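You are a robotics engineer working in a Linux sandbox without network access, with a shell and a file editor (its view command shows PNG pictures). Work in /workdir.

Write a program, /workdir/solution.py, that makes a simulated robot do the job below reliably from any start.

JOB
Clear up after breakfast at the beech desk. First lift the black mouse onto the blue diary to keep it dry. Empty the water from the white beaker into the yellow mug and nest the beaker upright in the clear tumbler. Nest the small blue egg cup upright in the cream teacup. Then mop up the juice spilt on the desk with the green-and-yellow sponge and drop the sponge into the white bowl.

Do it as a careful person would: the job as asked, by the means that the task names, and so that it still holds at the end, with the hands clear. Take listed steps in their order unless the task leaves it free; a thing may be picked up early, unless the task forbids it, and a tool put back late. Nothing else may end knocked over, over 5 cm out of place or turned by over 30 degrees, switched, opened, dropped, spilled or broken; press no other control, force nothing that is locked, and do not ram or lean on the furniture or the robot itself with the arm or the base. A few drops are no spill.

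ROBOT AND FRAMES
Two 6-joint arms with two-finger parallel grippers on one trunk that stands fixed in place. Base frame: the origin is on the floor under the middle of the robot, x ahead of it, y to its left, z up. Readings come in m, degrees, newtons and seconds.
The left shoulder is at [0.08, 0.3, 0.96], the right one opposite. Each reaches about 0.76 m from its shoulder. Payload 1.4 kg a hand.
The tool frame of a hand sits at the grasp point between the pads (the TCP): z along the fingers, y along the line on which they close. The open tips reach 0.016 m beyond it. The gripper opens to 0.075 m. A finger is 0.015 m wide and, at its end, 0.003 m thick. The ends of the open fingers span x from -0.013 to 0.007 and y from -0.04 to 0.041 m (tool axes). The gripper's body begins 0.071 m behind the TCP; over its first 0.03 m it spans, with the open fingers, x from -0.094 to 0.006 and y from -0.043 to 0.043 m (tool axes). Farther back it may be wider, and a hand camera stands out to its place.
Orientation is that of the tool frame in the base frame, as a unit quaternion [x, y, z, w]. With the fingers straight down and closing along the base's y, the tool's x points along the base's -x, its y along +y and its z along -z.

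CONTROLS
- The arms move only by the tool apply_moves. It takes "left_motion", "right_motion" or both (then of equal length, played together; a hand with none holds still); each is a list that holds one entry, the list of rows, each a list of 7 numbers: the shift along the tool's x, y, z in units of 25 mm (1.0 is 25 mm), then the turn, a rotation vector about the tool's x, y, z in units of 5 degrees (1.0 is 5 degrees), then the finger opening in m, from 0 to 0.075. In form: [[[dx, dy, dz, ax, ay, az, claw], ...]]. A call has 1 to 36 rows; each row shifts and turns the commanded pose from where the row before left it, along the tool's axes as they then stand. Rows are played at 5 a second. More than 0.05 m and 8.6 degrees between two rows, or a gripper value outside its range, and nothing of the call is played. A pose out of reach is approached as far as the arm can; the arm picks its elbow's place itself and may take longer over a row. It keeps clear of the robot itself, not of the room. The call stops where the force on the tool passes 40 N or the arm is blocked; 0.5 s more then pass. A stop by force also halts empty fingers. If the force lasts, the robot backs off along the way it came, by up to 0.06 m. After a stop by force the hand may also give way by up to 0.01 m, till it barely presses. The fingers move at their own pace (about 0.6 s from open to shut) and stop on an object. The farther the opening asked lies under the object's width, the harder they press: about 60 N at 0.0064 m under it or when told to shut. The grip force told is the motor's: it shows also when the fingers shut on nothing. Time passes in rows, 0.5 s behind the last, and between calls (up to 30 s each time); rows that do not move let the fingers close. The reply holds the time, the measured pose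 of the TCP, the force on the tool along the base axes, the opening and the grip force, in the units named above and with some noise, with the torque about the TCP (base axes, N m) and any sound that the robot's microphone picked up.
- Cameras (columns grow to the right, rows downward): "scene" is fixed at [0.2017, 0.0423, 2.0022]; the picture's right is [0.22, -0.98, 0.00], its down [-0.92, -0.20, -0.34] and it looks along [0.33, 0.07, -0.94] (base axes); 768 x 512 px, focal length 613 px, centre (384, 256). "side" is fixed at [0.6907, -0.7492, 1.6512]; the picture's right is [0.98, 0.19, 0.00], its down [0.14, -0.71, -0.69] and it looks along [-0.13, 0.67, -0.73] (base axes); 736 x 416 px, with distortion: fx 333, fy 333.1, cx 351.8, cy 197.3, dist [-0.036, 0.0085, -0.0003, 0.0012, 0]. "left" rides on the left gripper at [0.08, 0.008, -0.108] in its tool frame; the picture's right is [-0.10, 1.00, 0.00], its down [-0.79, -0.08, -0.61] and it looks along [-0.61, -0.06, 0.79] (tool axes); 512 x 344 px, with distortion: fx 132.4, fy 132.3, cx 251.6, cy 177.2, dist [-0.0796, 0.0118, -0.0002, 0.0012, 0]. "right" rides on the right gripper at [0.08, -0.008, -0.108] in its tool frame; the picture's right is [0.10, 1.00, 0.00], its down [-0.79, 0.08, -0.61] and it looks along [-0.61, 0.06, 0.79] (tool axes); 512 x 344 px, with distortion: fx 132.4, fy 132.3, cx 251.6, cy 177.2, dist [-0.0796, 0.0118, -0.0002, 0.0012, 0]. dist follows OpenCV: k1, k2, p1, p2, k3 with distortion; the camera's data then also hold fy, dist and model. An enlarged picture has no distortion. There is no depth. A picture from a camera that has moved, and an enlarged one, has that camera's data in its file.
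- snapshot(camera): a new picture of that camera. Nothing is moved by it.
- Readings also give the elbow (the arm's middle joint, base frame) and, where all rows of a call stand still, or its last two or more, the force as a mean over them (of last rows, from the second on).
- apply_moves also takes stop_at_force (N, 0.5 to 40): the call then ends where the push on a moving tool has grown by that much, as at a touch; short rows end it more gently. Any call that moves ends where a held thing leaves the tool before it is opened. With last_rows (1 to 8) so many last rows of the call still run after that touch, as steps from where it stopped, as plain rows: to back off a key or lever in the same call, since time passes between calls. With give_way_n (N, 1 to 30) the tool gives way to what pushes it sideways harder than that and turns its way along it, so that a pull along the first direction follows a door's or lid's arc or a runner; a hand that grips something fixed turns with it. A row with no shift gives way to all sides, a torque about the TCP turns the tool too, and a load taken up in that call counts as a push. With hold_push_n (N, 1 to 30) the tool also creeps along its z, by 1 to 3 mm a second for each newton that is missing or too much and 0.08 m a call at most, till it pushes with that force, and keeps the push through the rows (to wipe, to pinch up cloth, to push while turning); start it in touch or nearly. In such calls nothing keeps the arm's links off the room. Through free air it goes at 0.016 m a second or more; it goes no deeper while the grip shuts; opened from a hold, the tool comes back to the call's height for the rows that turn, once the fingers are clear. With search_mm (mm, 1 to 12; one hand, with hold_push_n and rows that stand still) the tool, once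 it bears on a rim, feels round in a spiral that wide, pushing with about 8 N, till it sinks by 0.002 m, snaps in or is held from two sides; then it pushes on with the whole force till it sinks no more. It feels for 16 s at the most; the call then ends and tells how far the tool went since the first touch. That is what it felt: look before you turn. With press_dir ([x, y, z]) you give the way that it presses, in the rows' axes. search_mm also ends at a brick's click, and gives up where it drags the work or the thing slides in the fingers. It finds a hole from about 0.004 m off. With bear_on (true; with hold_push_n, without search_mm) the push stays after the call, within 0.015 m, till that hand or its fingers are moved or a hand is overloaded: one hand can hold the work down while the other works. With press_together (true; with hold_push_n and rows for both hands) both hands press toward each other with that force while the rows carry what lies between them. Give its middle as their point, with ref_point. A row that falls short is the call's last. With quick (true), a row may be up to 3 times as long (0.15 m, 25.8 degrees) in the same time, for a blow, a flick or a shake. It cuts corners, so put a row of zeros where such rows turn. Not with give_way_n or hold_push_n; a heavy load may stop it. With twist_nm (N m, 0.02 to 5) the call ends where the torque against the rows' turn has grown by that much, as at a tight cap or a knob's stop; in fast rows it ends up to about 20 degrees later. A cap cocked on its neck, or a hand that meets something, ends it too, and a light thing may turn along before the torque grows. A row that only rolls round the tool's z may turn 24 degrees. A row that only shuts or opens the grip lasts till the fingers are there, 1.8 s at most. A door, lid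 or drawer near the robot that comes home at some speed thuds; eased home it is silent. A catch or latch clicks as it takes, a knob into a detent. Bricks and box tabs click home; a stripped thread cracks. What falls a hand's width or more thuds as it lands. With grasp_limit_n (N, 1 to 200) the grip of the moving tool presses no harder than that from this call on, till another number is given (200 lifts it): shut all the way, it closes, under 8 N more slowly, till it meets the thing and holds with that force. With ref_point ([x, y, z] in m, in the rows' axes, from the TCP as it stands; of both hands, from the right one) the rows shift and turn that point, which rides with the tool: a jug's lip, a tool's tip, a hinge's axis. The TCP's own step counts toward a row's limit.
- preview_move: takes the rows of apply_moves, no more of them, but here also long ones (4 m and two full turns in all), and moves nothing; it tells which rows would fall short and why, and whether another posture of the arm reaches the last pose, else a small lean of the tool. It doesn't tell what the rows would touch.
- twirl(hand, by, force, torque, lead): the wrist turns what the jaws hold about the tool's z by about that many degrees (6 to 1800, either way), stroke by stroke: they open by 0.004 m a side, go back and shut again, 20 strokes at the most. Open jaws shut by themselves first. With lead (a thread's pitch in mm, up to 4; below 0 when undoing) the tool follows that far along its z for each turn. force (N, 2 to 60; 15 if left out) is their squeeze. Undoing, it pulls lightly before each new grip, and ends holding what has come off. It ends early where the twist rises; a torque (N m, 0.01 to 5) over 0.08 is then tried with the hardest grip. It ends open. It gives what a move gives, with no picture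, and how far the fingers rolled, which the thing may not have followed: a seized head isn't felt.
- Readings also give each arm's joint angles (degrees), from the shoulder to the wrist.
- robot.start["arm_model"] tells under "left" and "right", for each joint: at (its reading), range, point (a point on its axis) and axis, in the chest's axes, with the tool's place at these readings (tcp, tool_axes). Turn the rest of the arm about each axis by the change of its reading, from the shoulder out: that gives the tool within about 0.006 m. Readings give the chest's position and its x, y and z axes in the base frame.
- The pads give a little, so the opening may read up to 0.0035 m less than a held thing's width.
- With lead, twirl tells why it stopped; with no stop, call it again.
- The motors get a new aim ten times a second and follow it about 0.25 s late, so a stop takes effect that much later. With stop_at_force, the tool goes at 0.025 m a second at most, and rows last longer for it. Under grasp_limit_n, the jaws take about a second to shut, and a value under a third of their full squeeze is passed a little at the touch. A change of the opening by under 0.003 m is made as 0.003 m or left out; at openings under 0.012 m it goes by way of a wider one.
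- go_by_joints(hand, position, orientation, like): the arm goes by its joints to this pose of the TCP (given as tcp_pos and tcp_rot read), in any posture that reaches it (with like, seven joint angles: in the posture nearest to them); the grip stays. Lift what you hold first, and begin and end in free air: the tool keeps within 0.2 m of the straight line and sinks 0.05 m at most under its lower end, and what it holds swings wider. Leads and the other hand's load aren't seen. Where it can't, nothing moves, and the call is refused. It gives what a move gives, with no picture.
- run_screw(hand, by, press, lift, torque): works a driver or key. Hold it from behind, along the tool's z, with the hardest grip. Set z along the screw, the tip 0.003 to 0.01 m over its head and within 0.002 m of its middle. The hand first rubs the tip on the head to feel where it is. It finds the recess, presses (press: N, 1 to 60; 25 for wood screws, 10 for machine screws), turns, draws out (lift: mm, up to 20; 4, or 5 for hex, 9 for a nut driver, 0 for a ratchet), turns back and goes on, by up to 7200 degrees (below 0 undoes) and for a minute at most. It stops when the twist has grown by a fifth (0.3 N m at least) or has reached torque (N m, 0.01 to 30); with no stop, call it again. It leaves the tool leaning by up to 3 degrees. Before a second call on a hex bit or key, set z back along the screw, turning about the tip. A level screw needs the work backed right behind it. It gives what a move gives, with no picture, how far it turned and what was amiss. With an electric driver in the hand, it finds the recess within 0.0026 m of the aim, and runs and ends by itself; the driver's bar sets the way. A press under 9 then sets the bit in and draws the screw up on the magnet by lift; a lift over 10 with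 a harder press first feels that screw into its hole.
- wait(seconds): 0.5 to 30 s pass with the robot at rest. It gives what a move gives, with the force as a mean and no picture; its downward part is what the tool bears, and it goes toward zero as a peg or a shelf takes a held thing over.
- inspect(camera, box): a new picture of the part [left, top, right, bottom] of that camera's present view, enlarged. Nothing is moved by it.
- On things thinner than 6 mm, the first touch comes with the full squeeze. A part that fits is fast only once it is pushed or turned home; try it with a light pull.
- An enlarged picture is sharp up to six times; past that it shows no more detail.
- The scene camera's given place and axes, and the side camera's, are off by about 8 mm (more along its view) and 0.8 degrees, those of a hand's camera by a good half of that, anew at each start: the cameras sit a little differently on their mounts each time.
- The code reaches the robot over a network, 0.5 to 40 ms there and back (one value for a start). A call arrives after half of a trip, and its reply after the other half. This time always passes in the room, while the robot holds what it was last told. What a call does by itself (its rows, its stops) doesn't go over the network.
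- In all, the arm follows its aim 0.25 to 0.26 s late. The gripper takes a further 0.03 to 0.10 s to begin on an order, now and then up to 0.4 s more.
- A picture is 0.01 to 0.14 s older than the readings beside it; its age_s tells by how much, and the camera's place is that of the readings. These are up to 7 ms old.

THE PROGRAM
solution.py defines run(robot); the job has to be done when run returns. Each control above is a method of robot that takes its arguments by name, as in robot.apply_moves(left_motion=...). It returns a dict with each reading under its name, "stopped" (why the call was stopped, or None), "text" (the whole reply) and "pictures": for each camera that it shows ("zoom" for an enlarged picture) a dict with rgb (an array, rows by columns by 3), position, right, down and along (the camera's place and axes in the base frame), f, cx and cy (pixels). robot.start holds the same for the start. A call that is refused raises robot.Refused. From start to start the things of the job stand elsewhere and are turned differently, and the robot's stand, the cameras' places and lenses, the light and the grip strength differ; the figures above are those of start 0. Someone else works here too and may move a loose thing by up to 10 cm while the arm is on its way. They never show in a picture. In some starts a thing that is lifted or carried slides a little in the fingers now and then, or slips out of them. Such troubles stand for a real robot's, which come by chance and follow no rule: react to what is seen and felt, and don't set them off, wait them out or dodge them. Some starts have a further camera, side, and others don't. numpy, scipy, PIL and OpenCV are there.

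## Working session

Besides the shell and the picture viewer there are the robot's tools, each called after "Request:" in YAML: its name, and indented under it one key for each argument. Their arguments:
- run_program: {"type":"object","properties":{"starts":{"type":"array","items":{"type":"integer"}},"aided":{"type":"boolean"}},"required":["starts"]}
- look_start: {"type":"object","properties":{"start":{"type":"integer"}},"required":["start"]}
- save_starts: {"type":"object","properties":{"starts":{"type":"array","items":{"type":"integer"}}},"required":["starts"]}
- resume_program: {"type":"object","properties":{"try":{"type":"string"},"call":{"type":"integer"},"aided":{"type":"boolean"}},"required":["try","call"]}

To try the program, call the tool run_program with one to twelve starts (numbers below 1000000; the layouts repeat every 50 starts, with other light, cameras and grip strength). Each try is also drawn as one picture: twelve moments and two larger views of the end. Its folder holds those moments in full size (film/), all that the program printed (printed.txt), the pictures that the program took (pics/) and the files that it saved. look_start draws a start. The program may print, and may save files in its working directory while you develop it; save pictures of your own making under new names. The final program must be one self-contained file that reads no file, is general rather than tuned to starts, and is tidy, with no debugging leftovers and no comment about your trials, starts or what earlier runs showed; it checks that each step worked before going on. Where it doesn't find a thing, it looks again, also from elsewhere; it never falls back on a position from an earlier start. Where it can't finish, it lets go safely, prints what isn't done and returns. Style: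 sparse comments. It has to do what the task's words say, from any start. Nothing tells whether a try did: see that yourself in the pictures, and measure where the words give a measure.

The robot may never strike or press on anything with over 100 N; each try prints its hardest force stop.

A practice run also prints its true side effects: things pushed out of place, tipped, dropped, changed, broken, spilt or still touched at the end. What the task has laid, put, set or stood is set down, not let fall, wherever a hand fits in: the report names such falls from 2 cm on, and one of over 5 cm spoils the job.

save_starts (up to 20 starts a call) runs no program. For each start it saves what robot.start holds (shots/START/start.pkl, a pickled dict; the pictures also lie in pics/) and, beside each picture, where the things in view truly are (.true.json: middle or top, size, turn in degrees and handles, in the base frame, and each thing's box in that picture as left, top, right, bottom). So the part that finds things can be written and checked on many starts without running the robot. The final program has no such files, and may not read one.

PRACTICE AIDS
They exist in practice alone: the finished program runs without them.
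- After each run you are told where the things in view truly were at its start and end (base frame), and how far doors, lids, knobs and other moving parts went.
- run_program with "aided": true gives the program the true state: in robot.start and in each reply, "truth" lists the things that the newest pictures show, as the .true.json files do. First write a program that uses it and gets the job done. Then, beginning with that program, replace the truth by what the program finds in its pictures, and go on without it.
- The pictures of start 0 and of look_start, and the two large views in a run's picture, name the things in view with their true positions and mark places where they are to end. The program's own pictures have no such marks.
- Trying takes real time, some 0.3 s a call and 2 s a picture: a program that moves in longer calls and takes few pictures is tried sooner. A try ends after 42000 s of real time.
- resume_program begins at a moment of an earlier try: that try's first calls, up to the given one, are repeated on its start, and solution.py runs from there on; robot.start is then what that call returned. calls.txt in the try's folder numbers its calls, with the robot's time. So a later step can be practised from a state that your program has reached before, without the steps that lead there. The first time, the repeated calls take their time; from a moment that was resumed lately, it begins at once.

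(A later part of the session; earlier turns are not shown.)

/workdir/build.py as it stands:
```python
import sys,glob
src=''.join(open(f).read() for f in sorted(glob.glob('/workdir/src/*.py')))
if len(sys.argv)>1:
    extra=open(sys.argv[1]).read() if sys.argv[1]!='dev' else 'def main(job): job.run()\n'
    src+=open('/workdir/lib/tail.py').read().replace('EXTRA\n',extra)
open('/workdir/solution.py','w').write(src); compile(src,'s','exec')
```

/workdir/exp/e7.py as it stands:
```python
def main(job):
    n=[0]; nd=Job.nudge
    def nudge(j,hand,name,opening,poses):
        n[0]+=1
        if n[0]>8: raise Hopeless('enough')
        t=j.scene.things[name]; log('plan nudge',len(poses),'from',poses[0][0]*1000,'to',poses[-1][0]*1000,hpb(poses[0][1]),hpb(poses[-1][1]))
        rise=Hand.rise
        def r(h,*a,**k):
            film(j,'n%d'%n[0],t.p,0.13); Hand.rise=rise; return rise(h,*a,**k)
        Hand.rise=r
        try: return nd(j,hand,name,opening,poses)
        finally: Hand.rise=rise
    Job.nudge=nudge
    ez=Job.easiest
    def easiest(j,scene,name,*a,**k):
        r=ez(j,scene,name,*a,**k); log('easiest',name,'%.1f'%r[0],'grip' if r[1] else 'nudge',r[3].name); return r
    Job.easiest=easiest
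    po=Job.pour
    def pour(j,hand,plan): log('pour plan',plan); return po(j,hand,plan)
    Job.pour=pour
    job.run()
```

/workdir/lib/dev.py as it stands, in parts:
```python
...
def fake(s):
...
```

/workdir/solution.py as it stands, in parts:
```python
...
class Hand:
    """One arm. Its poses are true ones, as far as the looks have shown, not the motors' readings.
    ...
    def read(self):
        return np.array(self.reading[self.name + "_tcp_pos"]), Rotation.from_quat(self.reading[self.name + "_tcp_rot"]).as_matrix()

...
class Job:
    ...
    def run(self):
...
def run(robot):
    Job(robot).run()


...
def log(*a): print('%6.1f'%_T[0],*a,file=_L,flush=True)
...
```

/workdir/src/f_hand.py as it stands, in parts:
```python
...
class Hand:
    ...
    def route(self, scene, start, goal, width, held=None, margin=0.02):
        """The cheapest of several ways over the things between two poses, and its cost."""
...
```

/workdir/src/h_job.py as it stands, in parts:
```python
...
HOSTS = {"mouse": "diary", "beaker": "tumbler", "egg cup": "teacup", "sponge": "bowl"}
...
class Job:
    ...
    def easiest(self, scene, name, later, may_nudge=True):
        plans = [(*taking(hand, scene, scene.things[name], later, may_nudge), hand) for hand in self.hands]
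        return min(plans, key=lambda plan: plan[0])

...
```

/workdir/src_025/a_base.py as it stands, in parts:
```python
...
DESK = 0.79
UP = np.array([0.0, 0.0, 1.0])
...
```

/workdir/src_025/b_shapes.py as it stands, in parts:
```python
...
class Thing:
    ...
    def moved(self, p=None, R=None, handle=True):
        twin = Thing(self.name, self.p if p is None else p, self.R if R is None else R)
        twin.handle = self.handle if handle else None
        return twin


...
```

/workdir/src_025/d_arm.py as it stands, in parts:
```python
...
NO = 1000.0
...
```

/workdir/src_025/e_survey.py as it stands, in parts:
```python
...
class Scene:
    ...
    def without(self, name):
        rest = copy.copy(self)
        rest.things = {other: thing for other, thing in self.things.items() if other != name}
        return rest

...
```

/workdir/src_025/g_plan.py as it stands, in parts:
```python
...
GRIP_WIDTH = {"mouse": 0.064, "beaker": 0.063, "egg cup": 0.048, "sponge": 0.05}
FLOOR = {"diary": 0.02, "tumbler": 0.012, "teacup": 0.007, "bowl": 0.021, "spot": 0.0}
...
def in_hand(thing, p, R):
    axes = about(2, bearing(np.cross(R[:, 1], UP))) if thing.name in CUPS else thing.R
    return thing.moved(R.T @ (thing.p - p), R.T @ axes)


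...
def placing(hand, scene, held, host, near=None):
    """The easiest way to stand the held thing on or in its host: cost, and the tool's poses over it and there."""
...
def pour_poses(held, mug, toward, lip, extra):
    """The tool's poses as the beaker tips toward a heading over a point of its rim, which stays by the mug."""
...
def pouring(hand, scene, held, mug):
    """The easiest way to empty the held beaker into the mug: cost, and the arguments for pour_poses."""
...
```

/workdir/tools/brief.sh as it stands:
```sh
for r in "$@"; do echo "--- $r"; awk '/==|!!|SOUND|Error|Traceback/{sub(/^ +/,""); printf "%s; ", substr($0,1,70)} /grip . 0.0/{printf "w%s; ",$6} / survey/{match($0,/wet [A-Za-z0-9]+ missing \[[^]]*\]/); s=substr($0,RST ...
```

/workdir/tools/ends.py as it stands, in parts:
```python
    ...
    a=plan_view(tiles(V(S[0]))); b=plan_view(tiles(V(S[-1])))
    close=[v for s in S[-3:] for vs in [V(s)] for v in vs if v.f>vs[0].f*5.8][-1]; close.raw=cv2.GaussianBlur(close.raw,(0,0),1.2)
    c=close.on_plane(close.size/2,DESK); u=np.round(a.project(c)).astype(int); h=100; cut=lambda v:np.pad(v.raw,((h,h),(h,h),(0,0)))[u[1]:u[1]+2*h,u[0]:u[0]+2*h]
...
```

```bash
cd /workdir && export OMP_NUM_THREADS=1 && cat > tools/routes.py <<'E'
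import sys; sys.path.insert(0,'/workdir/lib'); from dev import *
for s in map(int,sys.argv[1:]):
    sc,L,Rr=fake(s); T=sc.things; line=''
    job=Job.__new__(Job); job.poured=False; job.worst_pour=12; job.hands=[L,Rr]
    for n,host in list(HOSTS.items())[:3]:
        c,g,nu,H=job.easiest(sc,n,job.effort,False)
        if g[0] is not None and c<25:
            held=in_hand(T[n],*g); rest=sc.without(n); start=(g[0]+UP*0.05,g[1]); goals=[]
            if n=='beaker':
                pc,pl=pouring(H,rest,held,T['mug'])
                if pl: P,R=pour_poses(held,T['mug'],*pl); goals.append((P[0],R[0]))
            pc,over,_,_=placing(H,rest,held,T[host])
            if pc<NO/2: goals.append(over)
            for goal in goals:
                poses,cost=H.route(rest,start,goal,GRIP_WIDTH[n],held)
                e=[((p+R@held.p)-sc.edge[0])@sc.edge[1]*1000 for p,R in (start,*poses)]; h=max((p+R@held.p)[2]-DESK for p,R in poses)
                if min(e)<25 or cost>15: line+=' | %s e%s h%.0f c%.1f'%(n[:3],np.round(e).astype(int),h*1000,cost)
                start=goal
        T[n]=T[n].moved(T[host].p+UP*FLOOR[host],T[host].R)
    print(s,line,flush=True)
E
(python3 tools/routes.py $(seq 0 19) > /tmp/r1.txt &  python3 tools/routes.py $(seq 20 39) > /tmp/r2.txt; wait); cat /tmp/r1.txt /tmp/r2.txt | grep '|'
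```

```text
2  | bea e[197 160 -31   1] h117 c10.8 | bea e[  1   1 126 126] h117 c7.5
4  | egg e[ 24  24 115 115] h107 c3.5
13  | egg e[ 23  23 177 177] h108 c3.7
15  | bea e[201 165  15  44] h119 c4.8
16  | bea e[117 117  14  14] h119 c6.4 | bea e[14 14 86 86] h119 c5.1
17  | bea e[135 102   6  45] h120 c8.0
19  | bea e[197 197  11  11] h118 c9.2 | bea e[11 11 71 71] h118 c7.7
20  | bea e[193 193  -7  -7] h116 c9.3 | bea e[ -7  -7 147 147] h116 c8.5
22  | bea e[168 132  22  59] h117 c3.9
27  | bea e[183 183  -9  -9] h116 c8.5 | bea e[ -9  -9 160 160] h116 c8.9
28  | bea e[207 207 -14 -14] h116 c11.2 | bea e[-14 -14  46  46] h116 c12.9 | egg e[ 24  24 146 146] h107 c3.9
30  | bea e[207 207 -16 -16] h118 c9.7 | bea e[-16 -16  40  40] h118 c13.2
33  | egg e[ 23  23 169 169] h107 c3.8
34  | bea e[209 171  -7  23] h118 c8.7 | bea e[23 23 92 92] h118 c5.4
36  | bea e[211 211   0   0] h117 c10.9 | bea e[ 0  0 86 86] h117 c10.7
39  | bea e[204 165   6  39] h117 c5.0
```

```bash
cd /workdir && export OMP_NUM_THREADS=1 && sed -i 's/for s in S\[-3:\] for vs/for s in S[::-1] for vs/; s/if v.f>vs\[0\].f\*5.8\]\[-1\]/if v.f>vs[0].f*5.8][0]/' tools/ends.py && sed -i 's/close=\[v for s in S\[::-1\] for vs in \[V(s)\] for v in vs if v.f>vs\[0\].f\*5.8\]\[0\]/close=next(v for s in S[::-1] for vs in [V(s)] for v in vs if v.f>vs[0].f*5.8)/' tools/ends.py && python3 tools/ends.py runs/025_start*
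```

```text
(no output)
```

View /workdir/view/a.png

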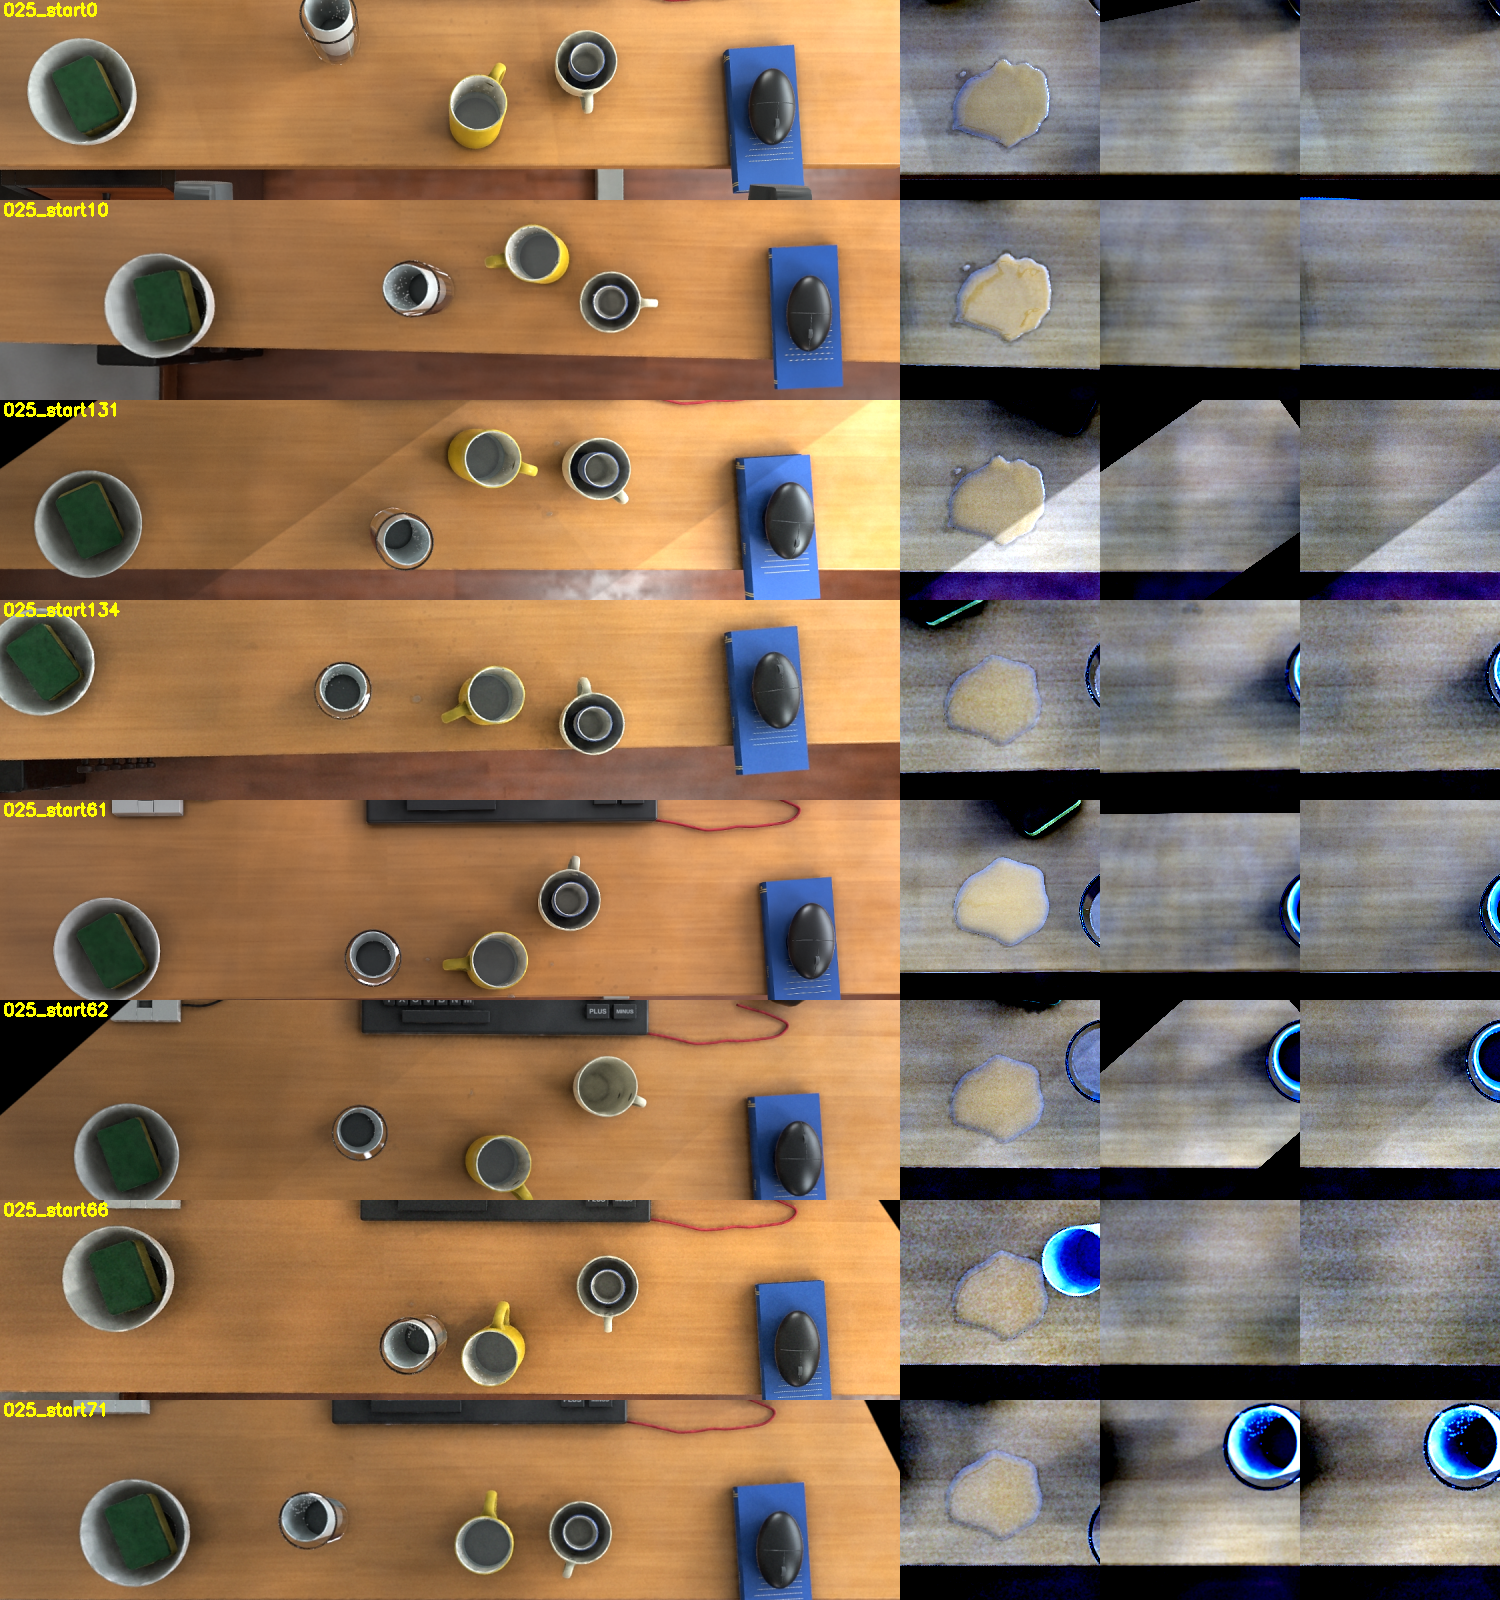

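```bash
cd /workdir && python3 - <<'E'
s=open('exp/e7.py').read()
s=s.replace("    job.run()","""    pick=int(abs(job.robot.start['left_tcp_pos'][1]+job.robot.start['right_tcp_pos'][2]*3)*1e4+.5)%6
    want=[('mouse',1),('beaker',1),('beaker',2),('egg cup',1),('sponge',1),('egg cup',1)][pick]; seen={}; hs=Hand.has_slid
    def has_slid(h):
        n=h.held.name; seen[n]=seen.get(n,0)+1; real=hs(h)
        log('slide',n,'%.1f'%(1000*(h.first_held.p@h.first_held.R[:,2]-h.held.p@h.held.R[:,2])),real,'FORCED' if (n,seen[n])==want else '')
        return real or (n,seen[n])==want
    Hand.has_slid=has_slid
    job.run()""")
open('exp/e10.py','w').write(s)
E
python3 build.py exp/e10.py && python3 -c "import ast;ast.parse(open('solution.py').read())"
```

```text
(no output)
```

Request:
run_program:
  starts: [101,102,103,104,107,117,123,139]
  aided: true

```text
start 101: the program ran to its end; ended at 459 s after 349 calls; force stops 0; side effects: none; picture: runs/026_start101/film.png
truly, at the start (base frame, m): computer mouse middle [0.686, -0.252, 0.81], turned -169.0 degrees; diary middle [0.575, -0.387, 0.8], turned 2.0 degrees; tape water cup middle [0.589, 0.162, 0.835], turned 160.0 degrees; mug middle [0.648, 0.048, 0.837], turned 154.0 degrees; tumbler middle [0.588, 0.265, 0.836], turned -3.0 degrees; egg cup middle [0.597, -0.241, 0.821], turned -22.0 degrees; teacup middle [0.676, -0.103, 0.821], turned -25.0 degrees; sponge middle [0.72, 0.327, 0.806]; cereal bowl middle [0.662, 0.578, 0.824], turned 4.0 degrees; audio lead middle [0.776, -0.301, 0.792]; keyboard space key middle [0.793, 0.132, 0.818], slid to -0.0 (shut 0.0, open 0.002); keyboard key y middle [0.818, 0.216, 0.817], slid to -0.0 (shut 0.0, open 0.002); keyboard key x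 middle [0.818, 0.196, 0.817], slid to -0.0 (shut 0.0, open 0.002); keyboard minus key middle [0.801, -0.133, 0.82], slid to -0.0 (shut 0.0, open 0.002); keyboard key c middle [0.818, 0.177, 0.818], slid to -0.0 (shut 0.0, open 0.002); keyboard key v middle [0.818, 0.157, 0.818], slid to -0.0 (shut 0.0, open 0.002)
truly, at the end (base frame, m): computer mouse middle [0.585, -0.387, 0.83], turned -88.0 degrees; diary middle [0.575, -0.387, 0.8], turned 4.0 degrees; tape water cup middle [0.591, 0.265, 0.847], turned 156.0 degrees; mug middle [0.648, 0.048, 0.837], turned 154.0 degrees; tumbler middle [0.588, 0.265, 0.836], turned -2.0 degrees; egg cup middle [0.665, -0.097, 0.828], turned -11.0 degrees; teacup middle [0.676, -0.103, 0.821], turned -25.0 degrees; sponge middle [0.664, 0.579, 0.831]; cereal bowl middle [0.662, 0.578, 0.824], turned 4.0 degrees
truly, parts that move: keyboard space key slides from 0 (shut) to 2 (open) mm: -0 at the start, -0 to -0 on the way, -0 at the end; keyboard key y slides from 0 (shut) to 2 (open) mm: -0 at the start, -0 to -0 on the way, -0 at the end; keyboard key x slides from 0 (shut) to 2 (open) mm: -0 at the start, -0 to -0 on the way, -0 at the end; keyboard minus key slides from 0 (shut) to 2 (open) mm: -0 at the start, -0 to -0 on the way, -0 at the end; keyboard key c slides from 0 (shut) to 2 (open) mm: -0 at the start, -0 to -0 on the way, -0 at the end; keyboard key v slides from 0 (shut) to 2 (open) mm: -0 at the start, -0 to -0 on the way, -0 at the end; keyboard key a slides from 0 (shut) to 2 (open) mm: -0 at the start, -0 to -0 on the way, -0 at the end; keyboard key s slides from 0 (shut) to 2 (open) mm: -0 at the start, -0 to -0 on the way, -0 at the end
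All done.
sim 459 real 4749

start 102: the program ran to its end; ended at 371 s after 292 calls; force stops 0; side effects: none; picture: runs/026_start102/film.png
truly, at the start (base frame, m): computer mouse middle [0.706, -0.203, 0.81], turned 6.0 degrees; diary middle [0.575, -0.437, 0.8], turned 2.0 degrees; tape water cup middle [0.705, 0.082, 0.835], turned 159.0 degrees; mug middle [0.561, 0.045, 0.837], turned -60.0 degrees; tumbler middle [0.633, 0.199, 0.836], turned -65.0 degrees; egg cup middle [0.659, -0.311, 0.821], turned 21.0 degrees; teacup middle [0.579, -0.159, 0.821], turned -62.0 degrees; sponge middle [0.75, 0.293, 0.806]; cereal bowl middle [0.645, 0.468, 0.824], turned 172.0 degrees; audio lead middle [0.776, -0.351, 0.792]; keyboard minus key middle [0.801, -0.183, 0.82], slid to -0.0 (shut 0.0, open 0.002); keyboard plus key middle [0.801, -0.143, 0.82], slid to -0.0 (shut 0.0, open 0.002); keyboard key y middle [0.818, 0.166, 0.817], slid to -0.0 (shut 0.0, open 0.002)
truly, at the end (base frame, m): computer mouse middle [0.589, -0.434, 0.83], turned -90.0 degrees; diary middle [0.575, -0.437, 0.8], turned -2.0 degrees; tape water cup middle [0.63, 0.201, 0.847], turned 168.0 degrees; mug middle [0.561, 0.045, 0.837], turned -60.0 degrees; tumbler middle [0.633, 0.199, 0.836], turned -65.0 degrees; egg cup middle [0.573, -0.148, 0.828], turned 40.0 degrees; teacup middle [0.579, -0.158, 0.821], turned -63.0 degrees; sponge middle [0.646, 0.47, 0.83]; cereal bowl middle [0.645, 0.468, 0.824], turned 171.0 degrees
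truly, parts that move: keyboard minus key slides from 0 (shut) to 2 (open) mm: -0 at the start, -0 to -0 on the way, -0 at the end; keyboard plus key slides from 0 (shut) to 2 (open) mm: -0 at the start, -0 to -0 on the way, -0 at the end; keyboard key y slides from 0 (shut) to 2 (open) mm: -0 at the start, -0 to -0 on the way, -0 at the end; keyboard key x slides from 0 (shut) to 2 (open) mm: -0 at the start, -0 to -0 on the way, -0 at the end; keyboard key c slides from 0 (shut) to 2 (open) mm: -0 at the start, -0 to -0 on the way, -0 at the end; keyboard space key slides from 0 (shut) to 2 (open) mm: -0 at the start, -0 to -0 on the way, -0 at the end; keyboard key a slides from 0 (shut) to 2 (open) mm: -0 at the start, -0 to -0 on the way, -0 at the end; keyboard key s slides from 0 (shut) to 2 (open) mm: -0 at the start, -0 to -0 on the way, -0 at the end
All done.
sim 371 real 4141

start 103: the program ran to its end; ended at 255 s after 180 calls; force stops 0; side effects: none; picture: runs/026_start103/film.png
truly, at the start (base frame, m): computer mouse middle [0.624, -0.343, 0.81], turned -115.0 degrees; diary middle [0.525, -0.487, 0.8], turned 2.0 degrees; tape water cup middle [0.592, 0.051, 0.835], turned 147.0 degrees; mug middle [0.574, -0.064, 0.837], turned -176.0 degrees; tumbler middle [0.57, 0.16, 0.836], turned -90.0 degrees; egg cup middle [0.512, -0.35, 0.821], turned -5.0 degrees; teacup middle [0.594, -0.19, 0.821], turned 42.0 degrees; sponge middle [0.682, 0.253, 0.806]; cereal bowl middle [0.544, 0.432, 0.824], turned 95.0 degrees; audio lead middle [0.726, -0.401, 0.792]; keyboard minus key middle [0.751, -0.233, 0.82], slid to -0.0 (shut 0.0, open 0.002); keyboard plus key middle [0.751, -0.193, 0.82], slid to -0.0 (shut 0.0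, open 0.002); keyboard right key middle [0.779, -0.233, 0.82], slid to -0.0 (shut 0.0, open 0.002); keyboard left key middle [0.779, -0.193, 0.82], slid to -0.0 (shut 0.0, open 0.002); memory stick dock middle [0.76, 0.48, 0.802], turned -90.0 degrees; keyboard key y middle [0.768, 0.116, 0.817], slid to -0.0 (shut 0.0, open 0.002)
truly, at the end (base frame, m): computer mouse middle [0.535, -0.488, 0.83], turned -91.0 degrees; diary middle [0.525, -0.487, 0.8], turned 6.0 degrees; tape water cup middle [0.573, 0.161, 0.847], turned 177.0 degrees; mug middle [0.574, -0.064, 0.837], turned -176.0 degrees; tumbler middle [0.57, 0.16, 0.836], turned -90.0 degrees; egg cup middle [0.585, -0.199, 0.828], turned 14.0 degrees; teacup middle [0.594, -0.191, 0.821], turned 42.0 degrees; sponge middle [0.546, 0.431, 0.83]; cereal bowl middle [0.544, 0.432, 0.824], turned 95.0 degrees
truly, parts that move: keyboard minus key slides from 0 (shut) to 2 (open) mm: -0 at the start, -0 to -0 on the way, -0 at the end; keyboard plus key slides from 0 (shut) to 2 (open) mm: -0 at the start, -0 to -0 on the way, -0 at the end; keyboard right key slides from 0 (shut) to 2 (open) mm: -0 at the start, -0 to -0 on the way, -0 at the end; keyboard left key slides from 0 (shut) to 2 (open) mm: -0 at the start, -0 to -0 on the way, -0 at the end; keyboard key y slides from 0 (shut) to 2 (open) mm: -0 at the start, -0 to -0 on the way, -0 at the end; keyboard down key slides from 0 (shut) to 2 (open) mm: -0 at the start, -0 to -0 on the way, -0 at the end; keyboard up key slides from 0 (shut) to 2 (open) mm: -0 at the start, -0 to -0 on the way, -0 at the end; keyboard key x slides from 0 (shut) to 2 (open) mm: -0 at the start, -0 to -0 on the way, -0 at the end
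All done.
sim 255 real 2954

start 104: the program ran to its end; ended at 316 s after 250 calls; force stops 0; side effects: none; picture: runs/026_start104/film.png
truly, at the start (base frame, m): computer mouse middle [0.652, -0.368, 0.81], turned -71.0 degrees; diary middle [0.575, -0.487, 0.8], turned 2.0 degrees; tape water cup middle [0.613, 0.055, 0.835], turned -16.0 degrees; mug middle [0.639, -0.041, 0.837], turned -2.0 degrees; tumbler middle [0.587, 0.153, 0.836], turned -79.0 degrees; egg cup middle [0.536, -0.359, 0.821], turned -106.0 degrees; teacup middle [0.622, -0.203, 0.821], turned 105.0 degrees; sponge middle [0.748, 0.241, 0.806]; cereal bowl middle [0.64, 0.53, 0.824], turned 24.0 degrees; audio lead middle [0.776, -0.401, 0.792]; keyboard minus key middle [0.801, -0.233, 0.82], slid to -0.0 (shut 0.0, open 0.002); keyboard plus key middle [0.801, -0.193, 0.82], slid to -0.0 (shut 0.0, open 0.002); keyboard right key middle [0.829, -0.233, 0.82], slid to -0.0 (shut 0.0, open 0.002); keyboard left key middle [0.829, -0.193, 0.82], slid to -0.0 (shut 0.0, open 0.002)
truly, at the end (base frame, m): computer mouse middle [0.586, -0.49, 0.83], turned -91.0 degrees; diary middle [0.575, -0.487, 0.8], turned 10.0 degrees; tape water cup middle [0.59, 0.155, 0.847], turned 15.0 degrees; mug middle [0.639, -0.041, 0.837], turned -2.0 degrees; tumbler middle [0.587, 0.153, 0.836], turned -79.0 degrees; egg cup middle [0.625, -0.215, 0.828], turned -93.0 degrees; teacup middle [0.622, -0.203, 0.821], turned 105.0 degrees; sponge middle [0.641, 0.529, 0.83]; cereal bowl middle [0.64, 0.53, 0.824], turned 24.0 degrees
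truly, parts that move: keyboard minus key slides from 0 (shut) to 2 (open) mm: -0 at the start, -0 to -0 on the way, -0 at the end; keyboard plus key slides from 0 (shut) to 2 (open) mm: -0 at the start, -0 to -0 on the way, -0 at the end; keyboard right key slides from 0 (shut) to 2 (open) mm: -0 at the start, -0 to -0 on the way, -0 at the end; keyboard left key slides from 0 (shut) to 2 (open) mm: -0 at the start, -0 to -0 on the way, -0 at the end; keyboard key y slides from 0 (shut) to 2 (open) mm: -0 at the start, -0 to -0 on the way, -0 at the end; keyboard key x slides from 0 (shut) to 2 (open) mm: -0 at the start, -0 to -0 on the way, -0 at the end; keyboard key c slides from 0 (shut) to 2 (open) mm: -0 at the start, -0 to -0 on the way, -0 at the end; keyboard key a slides from 0 (shut) to 2 (open) mm: -0 at the start, -0 to -0 on the way, -0 at the end
All done.
sim 316 real 3883

start 107: the program ran to its end; ended at 373 s after 282 calls; force stops 0; side effects: none; picture: runs/026_start107/film.png
truly, at the start (base frame, m): computer mouse middle [0.64, -0.26, 0.81], turned -90.0 degrees; diary middle [0.525, -0.387, 0.8], turned 2.0 degrees; tape water cup middle [0.652, 0.035, 0.835], turned 92.0 degrees; mug middle [0.541, 0.036, 0.837], turned -122.0 degrees; tumbler middle [0.552, 0.242, 0.836], turned 113.0 degrees; egg cup middle [0.646, -0.177, 0.821], turned -142.0 degrees; teacup middle [0.501, -0.145, 0.821], turned -81.0 degrees; sponge middle [0.658, 0.264, 0.806]; cereal bowl middle [0.591, 0.58, 0.824], turned 85.0 degrees; audio lead middle [0.726, -0.301, 0.792]; keyboard key y middle [0.768, 0.216, 0.817], slid to -0.0 (shut 0.0, open 0.002); keyboard space key middle [0.743, 0.132, 0.818], slid to -0.0 (shut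 0.0, open 0.002); keyboard key x middle [0.768, 0.196, 0.817], slid to -0.0 (shut 0.0, open 0.002); keyboard key c middle [0.768, 0.177, 0.818], slid to -0.0 (shut 0.0, open 0.002); keyboard minus key middle [0.751, -0.133, 0.82], slid to -0.0 (shut 0.0, open 0.002); keyboard key v middle [0.768, 0.157, 0.818], slid to -0.0 (shut 0.0, open 0.002)
truly, at the end (base frame, m): computer mouse middle [0.536, -0.386, 0.83], turned -85.0 degrees; diary middle [0.525, -0.387, 0.8], turned 2.0 degrees; tape water cup middle [0.558, 0.336, 0.847], turned 127.0 degrees; mug middle [0.541, 0.036, 0.837], turned -122.0 degrees; tumbler middle [0.556, 0.335, 0.836], turned 112.0 degrees; egg cup middle [0.499, -0.133, 0.828], turned -148.0 degrees; teacup middle [0.501, -0.145, 0.821], turned -81.0 degrees; sponge middle [0.591, 0.581, 0.83]; cereal bowl middle [0.591, 0.58, 0.824], turned 84.0 degrees
truly, parts that move: keyboard key y slides from 0 (shut) to 2 (open) mm: -0 at the start, -0 to -0 on the way, -0 at the end; keyboard space key slides from 0 (shut) to 2 (open) mm: -0 at the start, -0 to -0 on the way, -0 at the end; keyboard key x slides from 0 (shut) to 2 (open) mm: -0 at the start, -0 to -0 on the way, -0 at the end; keyboard key c slides from 0 (shut) to 2 (open) mm: -0 at the start, -0 to -0 on the way, -0 at the end; keyboard minus key slides from 0 (shut) to 2 (open) mm: -0 at the start, -0 to -0 on the way, -0 at the end; keyboard key v slides from 0 (shut) to 2 (open) mm: -0 at the start, -0 to -0 on the way, -0 at the end; keyboard plus key slides from 0 (shut) to 2 (open) mm: -0 at the start, -0 to -0 on the way, -0 at the end; keyboard right key slides from 0 (shut) to 2 (open) mm: -0 at the start, -0 to -0 on the way, -0 at the end
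All done.
sim 372 real 4329

start 117: the program ran to its end; ended at 303 s after 230 calls; force stops 0; side effects: none; picture: runs/026_start117/film.png
truly, at the start (base frame, m): computer mouse middle [0.682, -0.261, 0.81], turned 119.0 degrees; diary middle [0.575, -0.387, 0.8], turned 2.0 degrees; tape water cup middle [0.666, 0.18, 0.835], turned 132.0 degrees; mug middle [0.689, -0.06, 0.837], turned -86.0 degrees; tumbler middle [0.55, 0.235, 0.836], turned -137.0 degrees; egg cup middle [0.548, -0.235, 0.821], turned -18.0 degrees; teacup middle [0.564, -0.087, 0.821], turned -100.0 degrees; sponge middle [0.727, 0.329, 0.806]; cereal bowl middle [0.6, 0.647, 0.824], turned 84.0 degrees; audio lead middle [0.776, -0.301, 0.792]; keyboard key y middle [0.818, 0.216, 0.817], slid to -0.0 (shut 0.0, open 0.002); keyboard space key middle [0.793, 0.132, 0.818], slid to -0.0 (shut 0.0, open 0.002); keyboard key x middle [0.818, 0.196, 0.817], slid to -0.0 (shut 0.0, open 0.002); keyboard minus key middle [0.801, -0.133, 0.82], slid to -0.0 (shut 0.0, open 0.002); keyboard key c middle [0.818, 0.177, 0.818], slid to -0.0 (shut 0.0, open 0.002); keyboard key v middle [0.818, 0.157, 0.818], slid to -0.0 (shut 0.0, open 0.002)
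truly, at the end (base frame, m): computer mouse middle [0.587, -0.39, 0.83], turned 95.0 degrees; diary middle [0.575, -0.387, 0.8], turned 11.0 degrees; tape water cup middle [0.554, 0.234, 0.847], turned 82.0 degrees; mug middle [0.689, -0.06, 0.837], turned -86.0 degrees; tumbler middle [0.55, 0.235, 0.836], turned -137.0 degrees; egg cup middle [0.566, -0.076, 0.828], turned -2.0 degrees; teacup middle [0.564, -0.087, 0.821], turned -100.0 degrees; sponge middle [0.603, 0.648, 0.83]; cereal bowl middle [0.6, 0.647, 0.824], turned 84.0 degrees
truly, parts that move: keyboard key y slides from 0 (shut) to 2 (open) mm: -0 at the start, -0 to -0 on the way, -0 at the end; keyboard space key slides from 0 (shut) to 2 (open) mm: -0 at the start, -0 to -0 on the way, -0 at the end; keyboard key x slides from 0 (shut) to 2 (open) mm: -0 at the start, -0 to -0 on the way, -0 at the end; keyboard minus key slides from 0 (shut) to 2 (open) mm: -0 at the start, -0 to -0 on the way, -0 at the end; keyboard key c slides from 0 (shut) to 2 (open) mm: -0 at the start, -0 to -0 on the way, -0 at the end; keyboard key v slides from 0 (shut) to 2 (open) mm: -0 at the start, -0 to -0 on the way, -0 at the end; keyboard key a slides from 0 (shut) to 2 (open) mm: -0 at the start, -0 to -0 on the way, -0 at the end; keyboard key s slides from 0 (shut) to 2 (open) mm: -0 at the start, -0 to -0 on the way, -0 at the end
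All done.
sim 303 real 3414

start 123: the program ran to its end; ended at 389 s after 284 calls; force stops 0; side effects: none; picture: runs/026_start123/film.png
truly, at the start (base frame, m): computer mouse middle [0.708, -0.189, 0.81], turned -176.0 degrees; diary middle [0.575, -0.387, 0.8], turned 2.0 degrees; tape water cup middle [0.603, 0.147, 0.835], turned 173.0 degrees; mug middle [0.656, 0.03, 0.837], turned 92.0 degrees; tumbler middle [0.564, 0.248, 0.836], turned 23.0 degrees; egg cup middle [0.559, -0.236, 0.821], turned 21.0 degrees; teacup middle [0.568, -0.122, 0.821], turned 67.0 degrees; sponge middle [0.765, 0.346, 0.806]; cereal bowl middle [0.679, 0.554, 0.824], turned -165.0 degrees; audio lead middle [0.776, -0.301, 0.792]; keyboard key y middle [0.818, 0.216, 0.817], slid to -0.0 (shut 0.0, open 0.002); keyboard space key middle [0.793, 0.132, 0.818], slid to -0.0 (shut 0.0, open 0.002); keyboard key x middle [0.818, 0.196, 0.817], slid to -0.0 (shut 0.0, open 0.002); keyboard minus key middle [0.801, -0.133, 0.82], slid to -0.0 (shut 0.0, open 0.002); keyboard key c middle [0.818, 0.177, 0.818], slid to -0.0 (shut 0.0, open 0.002)
truly, at the end (base frame, m): computer mouse middle [0.588, -0.389, 0.83], turned 90.0 degrees; diary middle [0.575, -0.387, 0.8], turned 8.0 degrees; tape water cup middle [0.564, 0.247, 0.847], turned 153.0 degrees; mug middle [0.656, 0.03, 0.837], turned 92.0 degrees; tumbler middle [0.564, 0.248, 0.836], turned 23.0 degrees; egg cup middle [0.563, -0.133, 0.828], turned 34.0 degrees; teacup middle [0.568, -0.122, 0.821], turned 67.0 degrees; sponge middle [0.681, 0.555, 0.831]; cereal bowl middle [0.679, 0.554, 0.824], turned -165.0 degrees
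truly, parts that move: keyboard key y slides from 0 (shut) to 2 (open) mm: -0 at the start, -0 to -0 on the way, -0 at the end; keyboard space key slides from 0 (shut) to 2 (open) mm: -0 at the start, -0 to -0 on the way, -0 at the end; keyboard key x slides from 0 (shut) to 2 (open) mm: -0 at the start, -0 to -0 on the way, -0 at the end; keyboard minus key slides from 0 (shut) to 2 (open) mm: -0 at the start, -0 to -0 on the way, -0 at the end; keyboard key c slides from 0 (shut) to 2 (open) mm: -0 at the start, -0 to -0 on the way, -0 at the end; keyboard key v slides from 0 (shut) to 2 (open) mm: -0 at the start, -0 to -0 on the way, -0 at the end; keyboard key a slides from 0 (shut) to 2 (open) mm: -0 at the start, -0 to -0 on the way, -0 at the end; keyboard key s slides from 0 (shut) to 2 (open) mm: -0 at the start, -0 to -0 on the way, -0 at the end
All done.
sim 388 real 4243

start 139: the program ran to its end; ended at 328 s after 246 calls; force stops 0; side effects: none; picture: runs/026_start139/film.png
truly, at the start (base frame, m): computer mouse middle [0.686, -0.256, 0.81], turned 1.0 degrees; diary middle [0.575, -0.487, 0.8], turned 2.0 degrees; tape water cup middle [0.645, 0.054, 0.835], turned -89.0 degrees; mug middle [0.695, -0.079, 0.837], turned 88.0 degrees; tumbler middle [0.544, 0.045, 0.836], turned -94.0 degrees; egg cup middle [0.585, -0.363, 0.821], turned -76.0 degrees; teacup middle [0.558, -0.137, 0.821], turned -89.0 degrees; sponge middle [0.726, 0.257, 0.806]; cereal bowl middle [0.572, 0.528, 0.824], turned -96.0 degrees; audio lead middle [0.776, -0.401, 0.792]; keyboard minus key middle [0.801, -0.233, 0.82], slid to -0.0 (shut 0.0, open 0.002); keyboard plus key middle [0.801, -0.193, 0.82], slid to -0.0 (shut 0.0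, open 0.002); keyboard right key middle [0.829, -0.233, 0.82], slid to -0.0 (shut 0.0, open 0.002)
truly, at the end (base frame, m): computer mouse middle [0.583, -0.486, 0.83], turned -90.0 degrees; diary middle [0.575, -0.487, 0.8], turned 2.0 degrees; tape water cup middle [0.544, 0.047, 0.847], turned -83.0 degrees; mug middle [0.695, -0.079, 0.837], turned 88.0 degrees; tumbler middle [0.544, 0.045, 0.836], turned -94.0 degrees; egg cup middle [0.557, -0.125, 0.828], turned -56.0 degrees; teacup middle [0.558, -0.137, 0.821], turned -89.0 degrees; sponge middle [0.573, 0.529, 0.83]; cereal bowl middle [0.572, 0.528, 0.824], turned -96.0 degrees
truly, parts that move: keyboard minus key slides from 0 (shut) to 2 (open) mm: -0 at the start, -0 to -0 on the way, -0 at the end; keyboard plus key slides from 0 (shut) to 2 (open) mm: -0 at the start, -0 to -0 on the way, -0 at the end; keyboard right key slides from 0 (shut) to 2 (open) mm: -0 at the start, -0 to -0 on the way, -0 at the end; keyboard key y slides from 0 (shut) to 2 (open) mm: -0 at the start, -0 to -0 on the way, -0 at the end; keyboard key x slides from 0 (shut) to 2 (open) mm: -0 at the start, -0 to -0 on the way, -0 at the end; keyboard key c slides from 0 (shut) to 2 (open) mm: -0 at the start, -0 to -0 on the way, -0 at the end; keyboard key a slides from 0 (shut) to 2 (open) mm: -0 at the start, -0 to -0 on the way, -0 at the end; keyboard space key slides from 0 (shut) to 2 (open) mm: -0 at the start, -0 to -0 on the way, -0 at the end
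All done.
sim 328 real 3695
```

```bash
cd /workdir && export OMP_NUM_THREADS=1 && sh tools/brief.sh runs/026_start* | cut -c1-260; grep -h "slide" runs/026_start*/log.txt | awk '{printf "%s %s %s %s %s; ", $3,$4,$5,$6,$7}'; python3 tools/ends.py runs/026_start*
```

```text
--- runs/026_start101
[s001 wet 853]
25.7 nudge right mouse; [s007 wet 853]
45.9 grasp right mouse; w64.8; 64.0 put right diary; [s016 wet 853]
80.7 grasp left beaker; w62.7; 103.9 !! Trouble the beaker slid in the fingers; [s021 wet 853]
106.7 grasp left beaker; w63.3; 124.0 pour left ; 155.5 put left tumbler; [s035 wet 853]
173.0 grasp right egg cup; w48.0; 189.9 put right teacup; [s048 wet 853]
212.9 nudge left sponge; [s052 wet 853]
242.9 grasp left sponge; w35.7; 262.6 mop left ; 262.6 wipe left ; [s061 wet 0 missing ['sponge']]
301.7 set_aside left ; 301.7 put left spot; [s065 wet 0]
324.1 grasp left sponge; w31.2; 353.1 mop left ; 353.1 set_aside left ; 353.1 put left spot; [s075 wet 0]
369.7 grasp left sponge; w33.3; 396.1 mop left ; 396.1 set_aside left ; 396.1 put left spot; [s083 wet 0]
409.7 grasp left sponge; w33.6; 435.3 mop left ; 435.3 put left bowl; [s092 wet 0]
--- runs/026_start102
[s001 wet 845]
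27.0 grasp right egg cup; w47.3; 45.0 set_aside right ; 45.0 put right spot; [s012 wet 853]
63.0 nudge right mouse; [s016 wet 853]
88.7 grasp right mouse; w63.3; 107.8 put right diary; [s025 wet 853]
125.6 grasp left beaker; w61.9; 154.5 !! Trouble the beaker slid in the fingers; [s033 wet 853]
158.4 grasp left beaker; w61.9; 174.4 pour left ; 205.2 put left tumbler; [s046 wet 853]
221.4 grasp right egg cup; 230.3 !! Trouble the egg cup is not where it was; [s049 wet 853]
234.8 grasp right egg cup; w47.9; 253.4 put right teacup; [s059 wet 853]
272.7 nudge left sponge; [s063 wet 853]
296.8 grasp left sponge; w35.3; 315.2 mop left ; 315.2 wipe left ; [s072 wet 0 missing ['sponge']]
349.2 put left bowl; [s075 wet 0]
--- runs/026_start103
[s001 wet 777]
24.3 grasp right mouse; w65.0; 40.5 put right diary; [s014 wet 777]
56.1 grasp right beaker; w63.4; 81.3 !! Trouble the beaker slid in the fingers; [s019 wet 793]
84.7 grasp right beaker; w63.0; 104.0 pour right ; 134.7 put right tumbler; [s032 wet 793]
151.2 grasp right egg cup; w48.1; 167.1 put right teacup; [s042 wet 777]
185.3 grasp left sponge; w37.3; 203.9 mop left ; 203.9 wipe left ; [s051 wet 0 missing ['sponge']]
236.4 put left bowl; [s055 wet 0]
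--- runs/026_start104
[s001 wet 845]
26.6 grasp right mouse; w65.0; 40.8 put right diary; [s012 wet 845]
57.3 grasp right beaker; w62.0; 76.7 pour right ; 107.7 put right tumbler; [s026 wet 845]
125.0 grasp right egg cup; w47.9; 147.0 !! Trouble the egg cup slid in the fingers; [s032 wet 845]
149.6 grasp right egg cup; w47.5; 165.5 put right teacup; [s041 wet 845]
181.7 nudge left sponge; [s045 wet 845]
210.6 grasp left sponge; w36.6; 229.7 mop left ; 229.7 wipe left ; [s055 wet 13 missing ['sponge']]
274.2 wipe left ; [s058 wet 0 missing ['sponge']]
292.0 put left bowl; [s062 wet 0]
--- runs/026_start107
[s001 wet 805]
27.6 grasp right mouse; w64.6; 48.9 !! Trouble the mouse slid in the fingers; [s009 wet 805]
54.4 grasp right mouse; w64.6; 71.4 put right diary; [s018 wet 805]
87.2 grasp left beaker; w62.1; 106.7 pour left ; 138.3 put left tumbler; [s032 wet 805]
154.6 grasp right egg cup; w46.9; 172.9 put right teacup; [s042 wet 805]
191.6 nudge left sponge; [s046 wet 805]
218.5 grasp left sponge; w38.4; 237.2 mop left ; 237.2 wipe left ; [s055 wet 153 missing ['sponge']]
269.3 wipe left ; [s060 wet 71 missing ['sponge']]
306.9 wipe left ; [s063 wet 35 missing ['sponge']]
333.8 wipe left ; [s065 wet 0 missing ['sponge']]
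349.1 put left bowl; [s069 wet 0]
--- runs/026_start117
[s001 wet 853]
26.7 grasp right mouse; w64.7; 41.4 put right diary; [s012 wet 829]
57.7 grasp left beaker; w63.5; 84.2 !! Trouble the beaker slid in the fingers; [s019 wet 829]
88.6 grasp left beaker; w63.2; 106.4 pour left ; 140.5 put left tumbler; [s034 wet 829]
159.7 grasp right egg cup; w47.8; 177.2 put right teacup; [s043 wet 829]
194.8 nudge left sponge; [s047 wet 845]
223.8 grasp left sponge; w35.4; 243.0 mop left ; 243.0 wipe left ; [s056 wet 0 missing ['sponge']]
278.4 put left bowl; [s060 wet 0]
--- runs/026_start123
[s001 wet 861]
26.6 grasp right egg cup; w46.9; 43.5 set_aside right ; 43.5 put right spot; [s012 wet 861]
63.1 nudge right mouse; [s016 wet 861]
87.2 grasp right mouse; w64.8; 106.3 put right diary; [s025 wet 861]
122.8 grasp left beaker; w62.5; 147.1 !! Trouble the beaker slid in the fingers; [s031 wet 861]
150.1 grasp left beaker; w62.5; 167.6 pour left ; 198.4 put left tumbler; [s045 wet 861]
215.0 grasp right egg cup; w46.7; 232.1 put right teacup; [s055 wet 861]
252.5 nudge left sponge; [s059 wet 877]
278.9 nudge left sponge; [s063 wet 877]
316.4 grasp left sponge; w37.8; 334.0 mop left ; 334.0 wipe left ; [s071 wet 0 missing ['sponge']]
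363.9 put left bowl; [s074 wet 0]
--- runs/026_start139
[s001 wet 885]
25.8 nudge right mouse; [s007 wet 885]
47.6 grasp right mouse; w65.1; 66.3 put right diary; [s016 wet 869]
83.5 grasp right beaker; w63.2; 106.8 pour right ; 139.1 put right tumbler; [s034 wet 869]
156.4 grasp right egg cup; w47.6; 173.5 put right teacup; [s043 wet 869]
192.2 nudge left sponge; [s047 wet 869]
225.1 grasp left sponge; w35.9; 251.3 !! Trouble the sponge slid in the fingers; [s053 wet 869]
257.0 grasp left sponge; w38.2; 276.0 mop left ; 276.0 wipe left ; [s062 wet 0 missing ['sponge']]
309.2 put left bowl; [s066 wet 0]
mouse -1.0 False  ; beaker -0.0 False FORCED ; beaker -0.8 False  ; beaker -0.7 False  ; egg cup -1.1 False ; sponge 1.5 False  ; sponge 0.0 False  ; sponge 1.3 False  ; sponge 3.7 False  ; egg cup -1.1 False ; mouse -0.5 False  ; beaker -0.4 False FORCED ; beaker -0.6 False  ; beaker -0.6 False  ; egg cup -0.5 False ; sponge 1.1 False  ; mouse -0.7 False  ; beaker -0.4 False FORCED ; beaker -0.1 False  ; beaker -0.7 False  ; egg cup -0.6 False ; sponge 2.2 False  ; mouse -0.8 False  ; beaker -0.3 False  ; beaker -0.2 False  ; egg cup -0.3 False FORCED; egg cup -0.3 False ; sponge 2.3 False  ; mouse -0.7 False FORCED ; mouse -0.8 False  ; beaker -0.6 False  ; beaker 0.4 False  ; egg cup -0.9 False ; sponge 0.9 False  ; mouse -1.2 False  ; beaker -0.6 False FORCED ; beaker -1.3 False  ; beaker -0.7 False  ; egg cup 0.4 False ; sponge 5.9 False  ; egg cup 0.4 False ; mouse -0.7 False  ; beaker -0.6 False FORCED ; beaker 0.1 False  ; beaker -0.0 False  ; egg cup -0.3 False ; sponge 1.2 False  ; mouse 1.7 False  ; beaker -0.6 False  ; beaker -0.7 False  ; egg cup -0.7 False ; sponge 5.2 False FORCED ; sponge 1.0 False  ; 
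```

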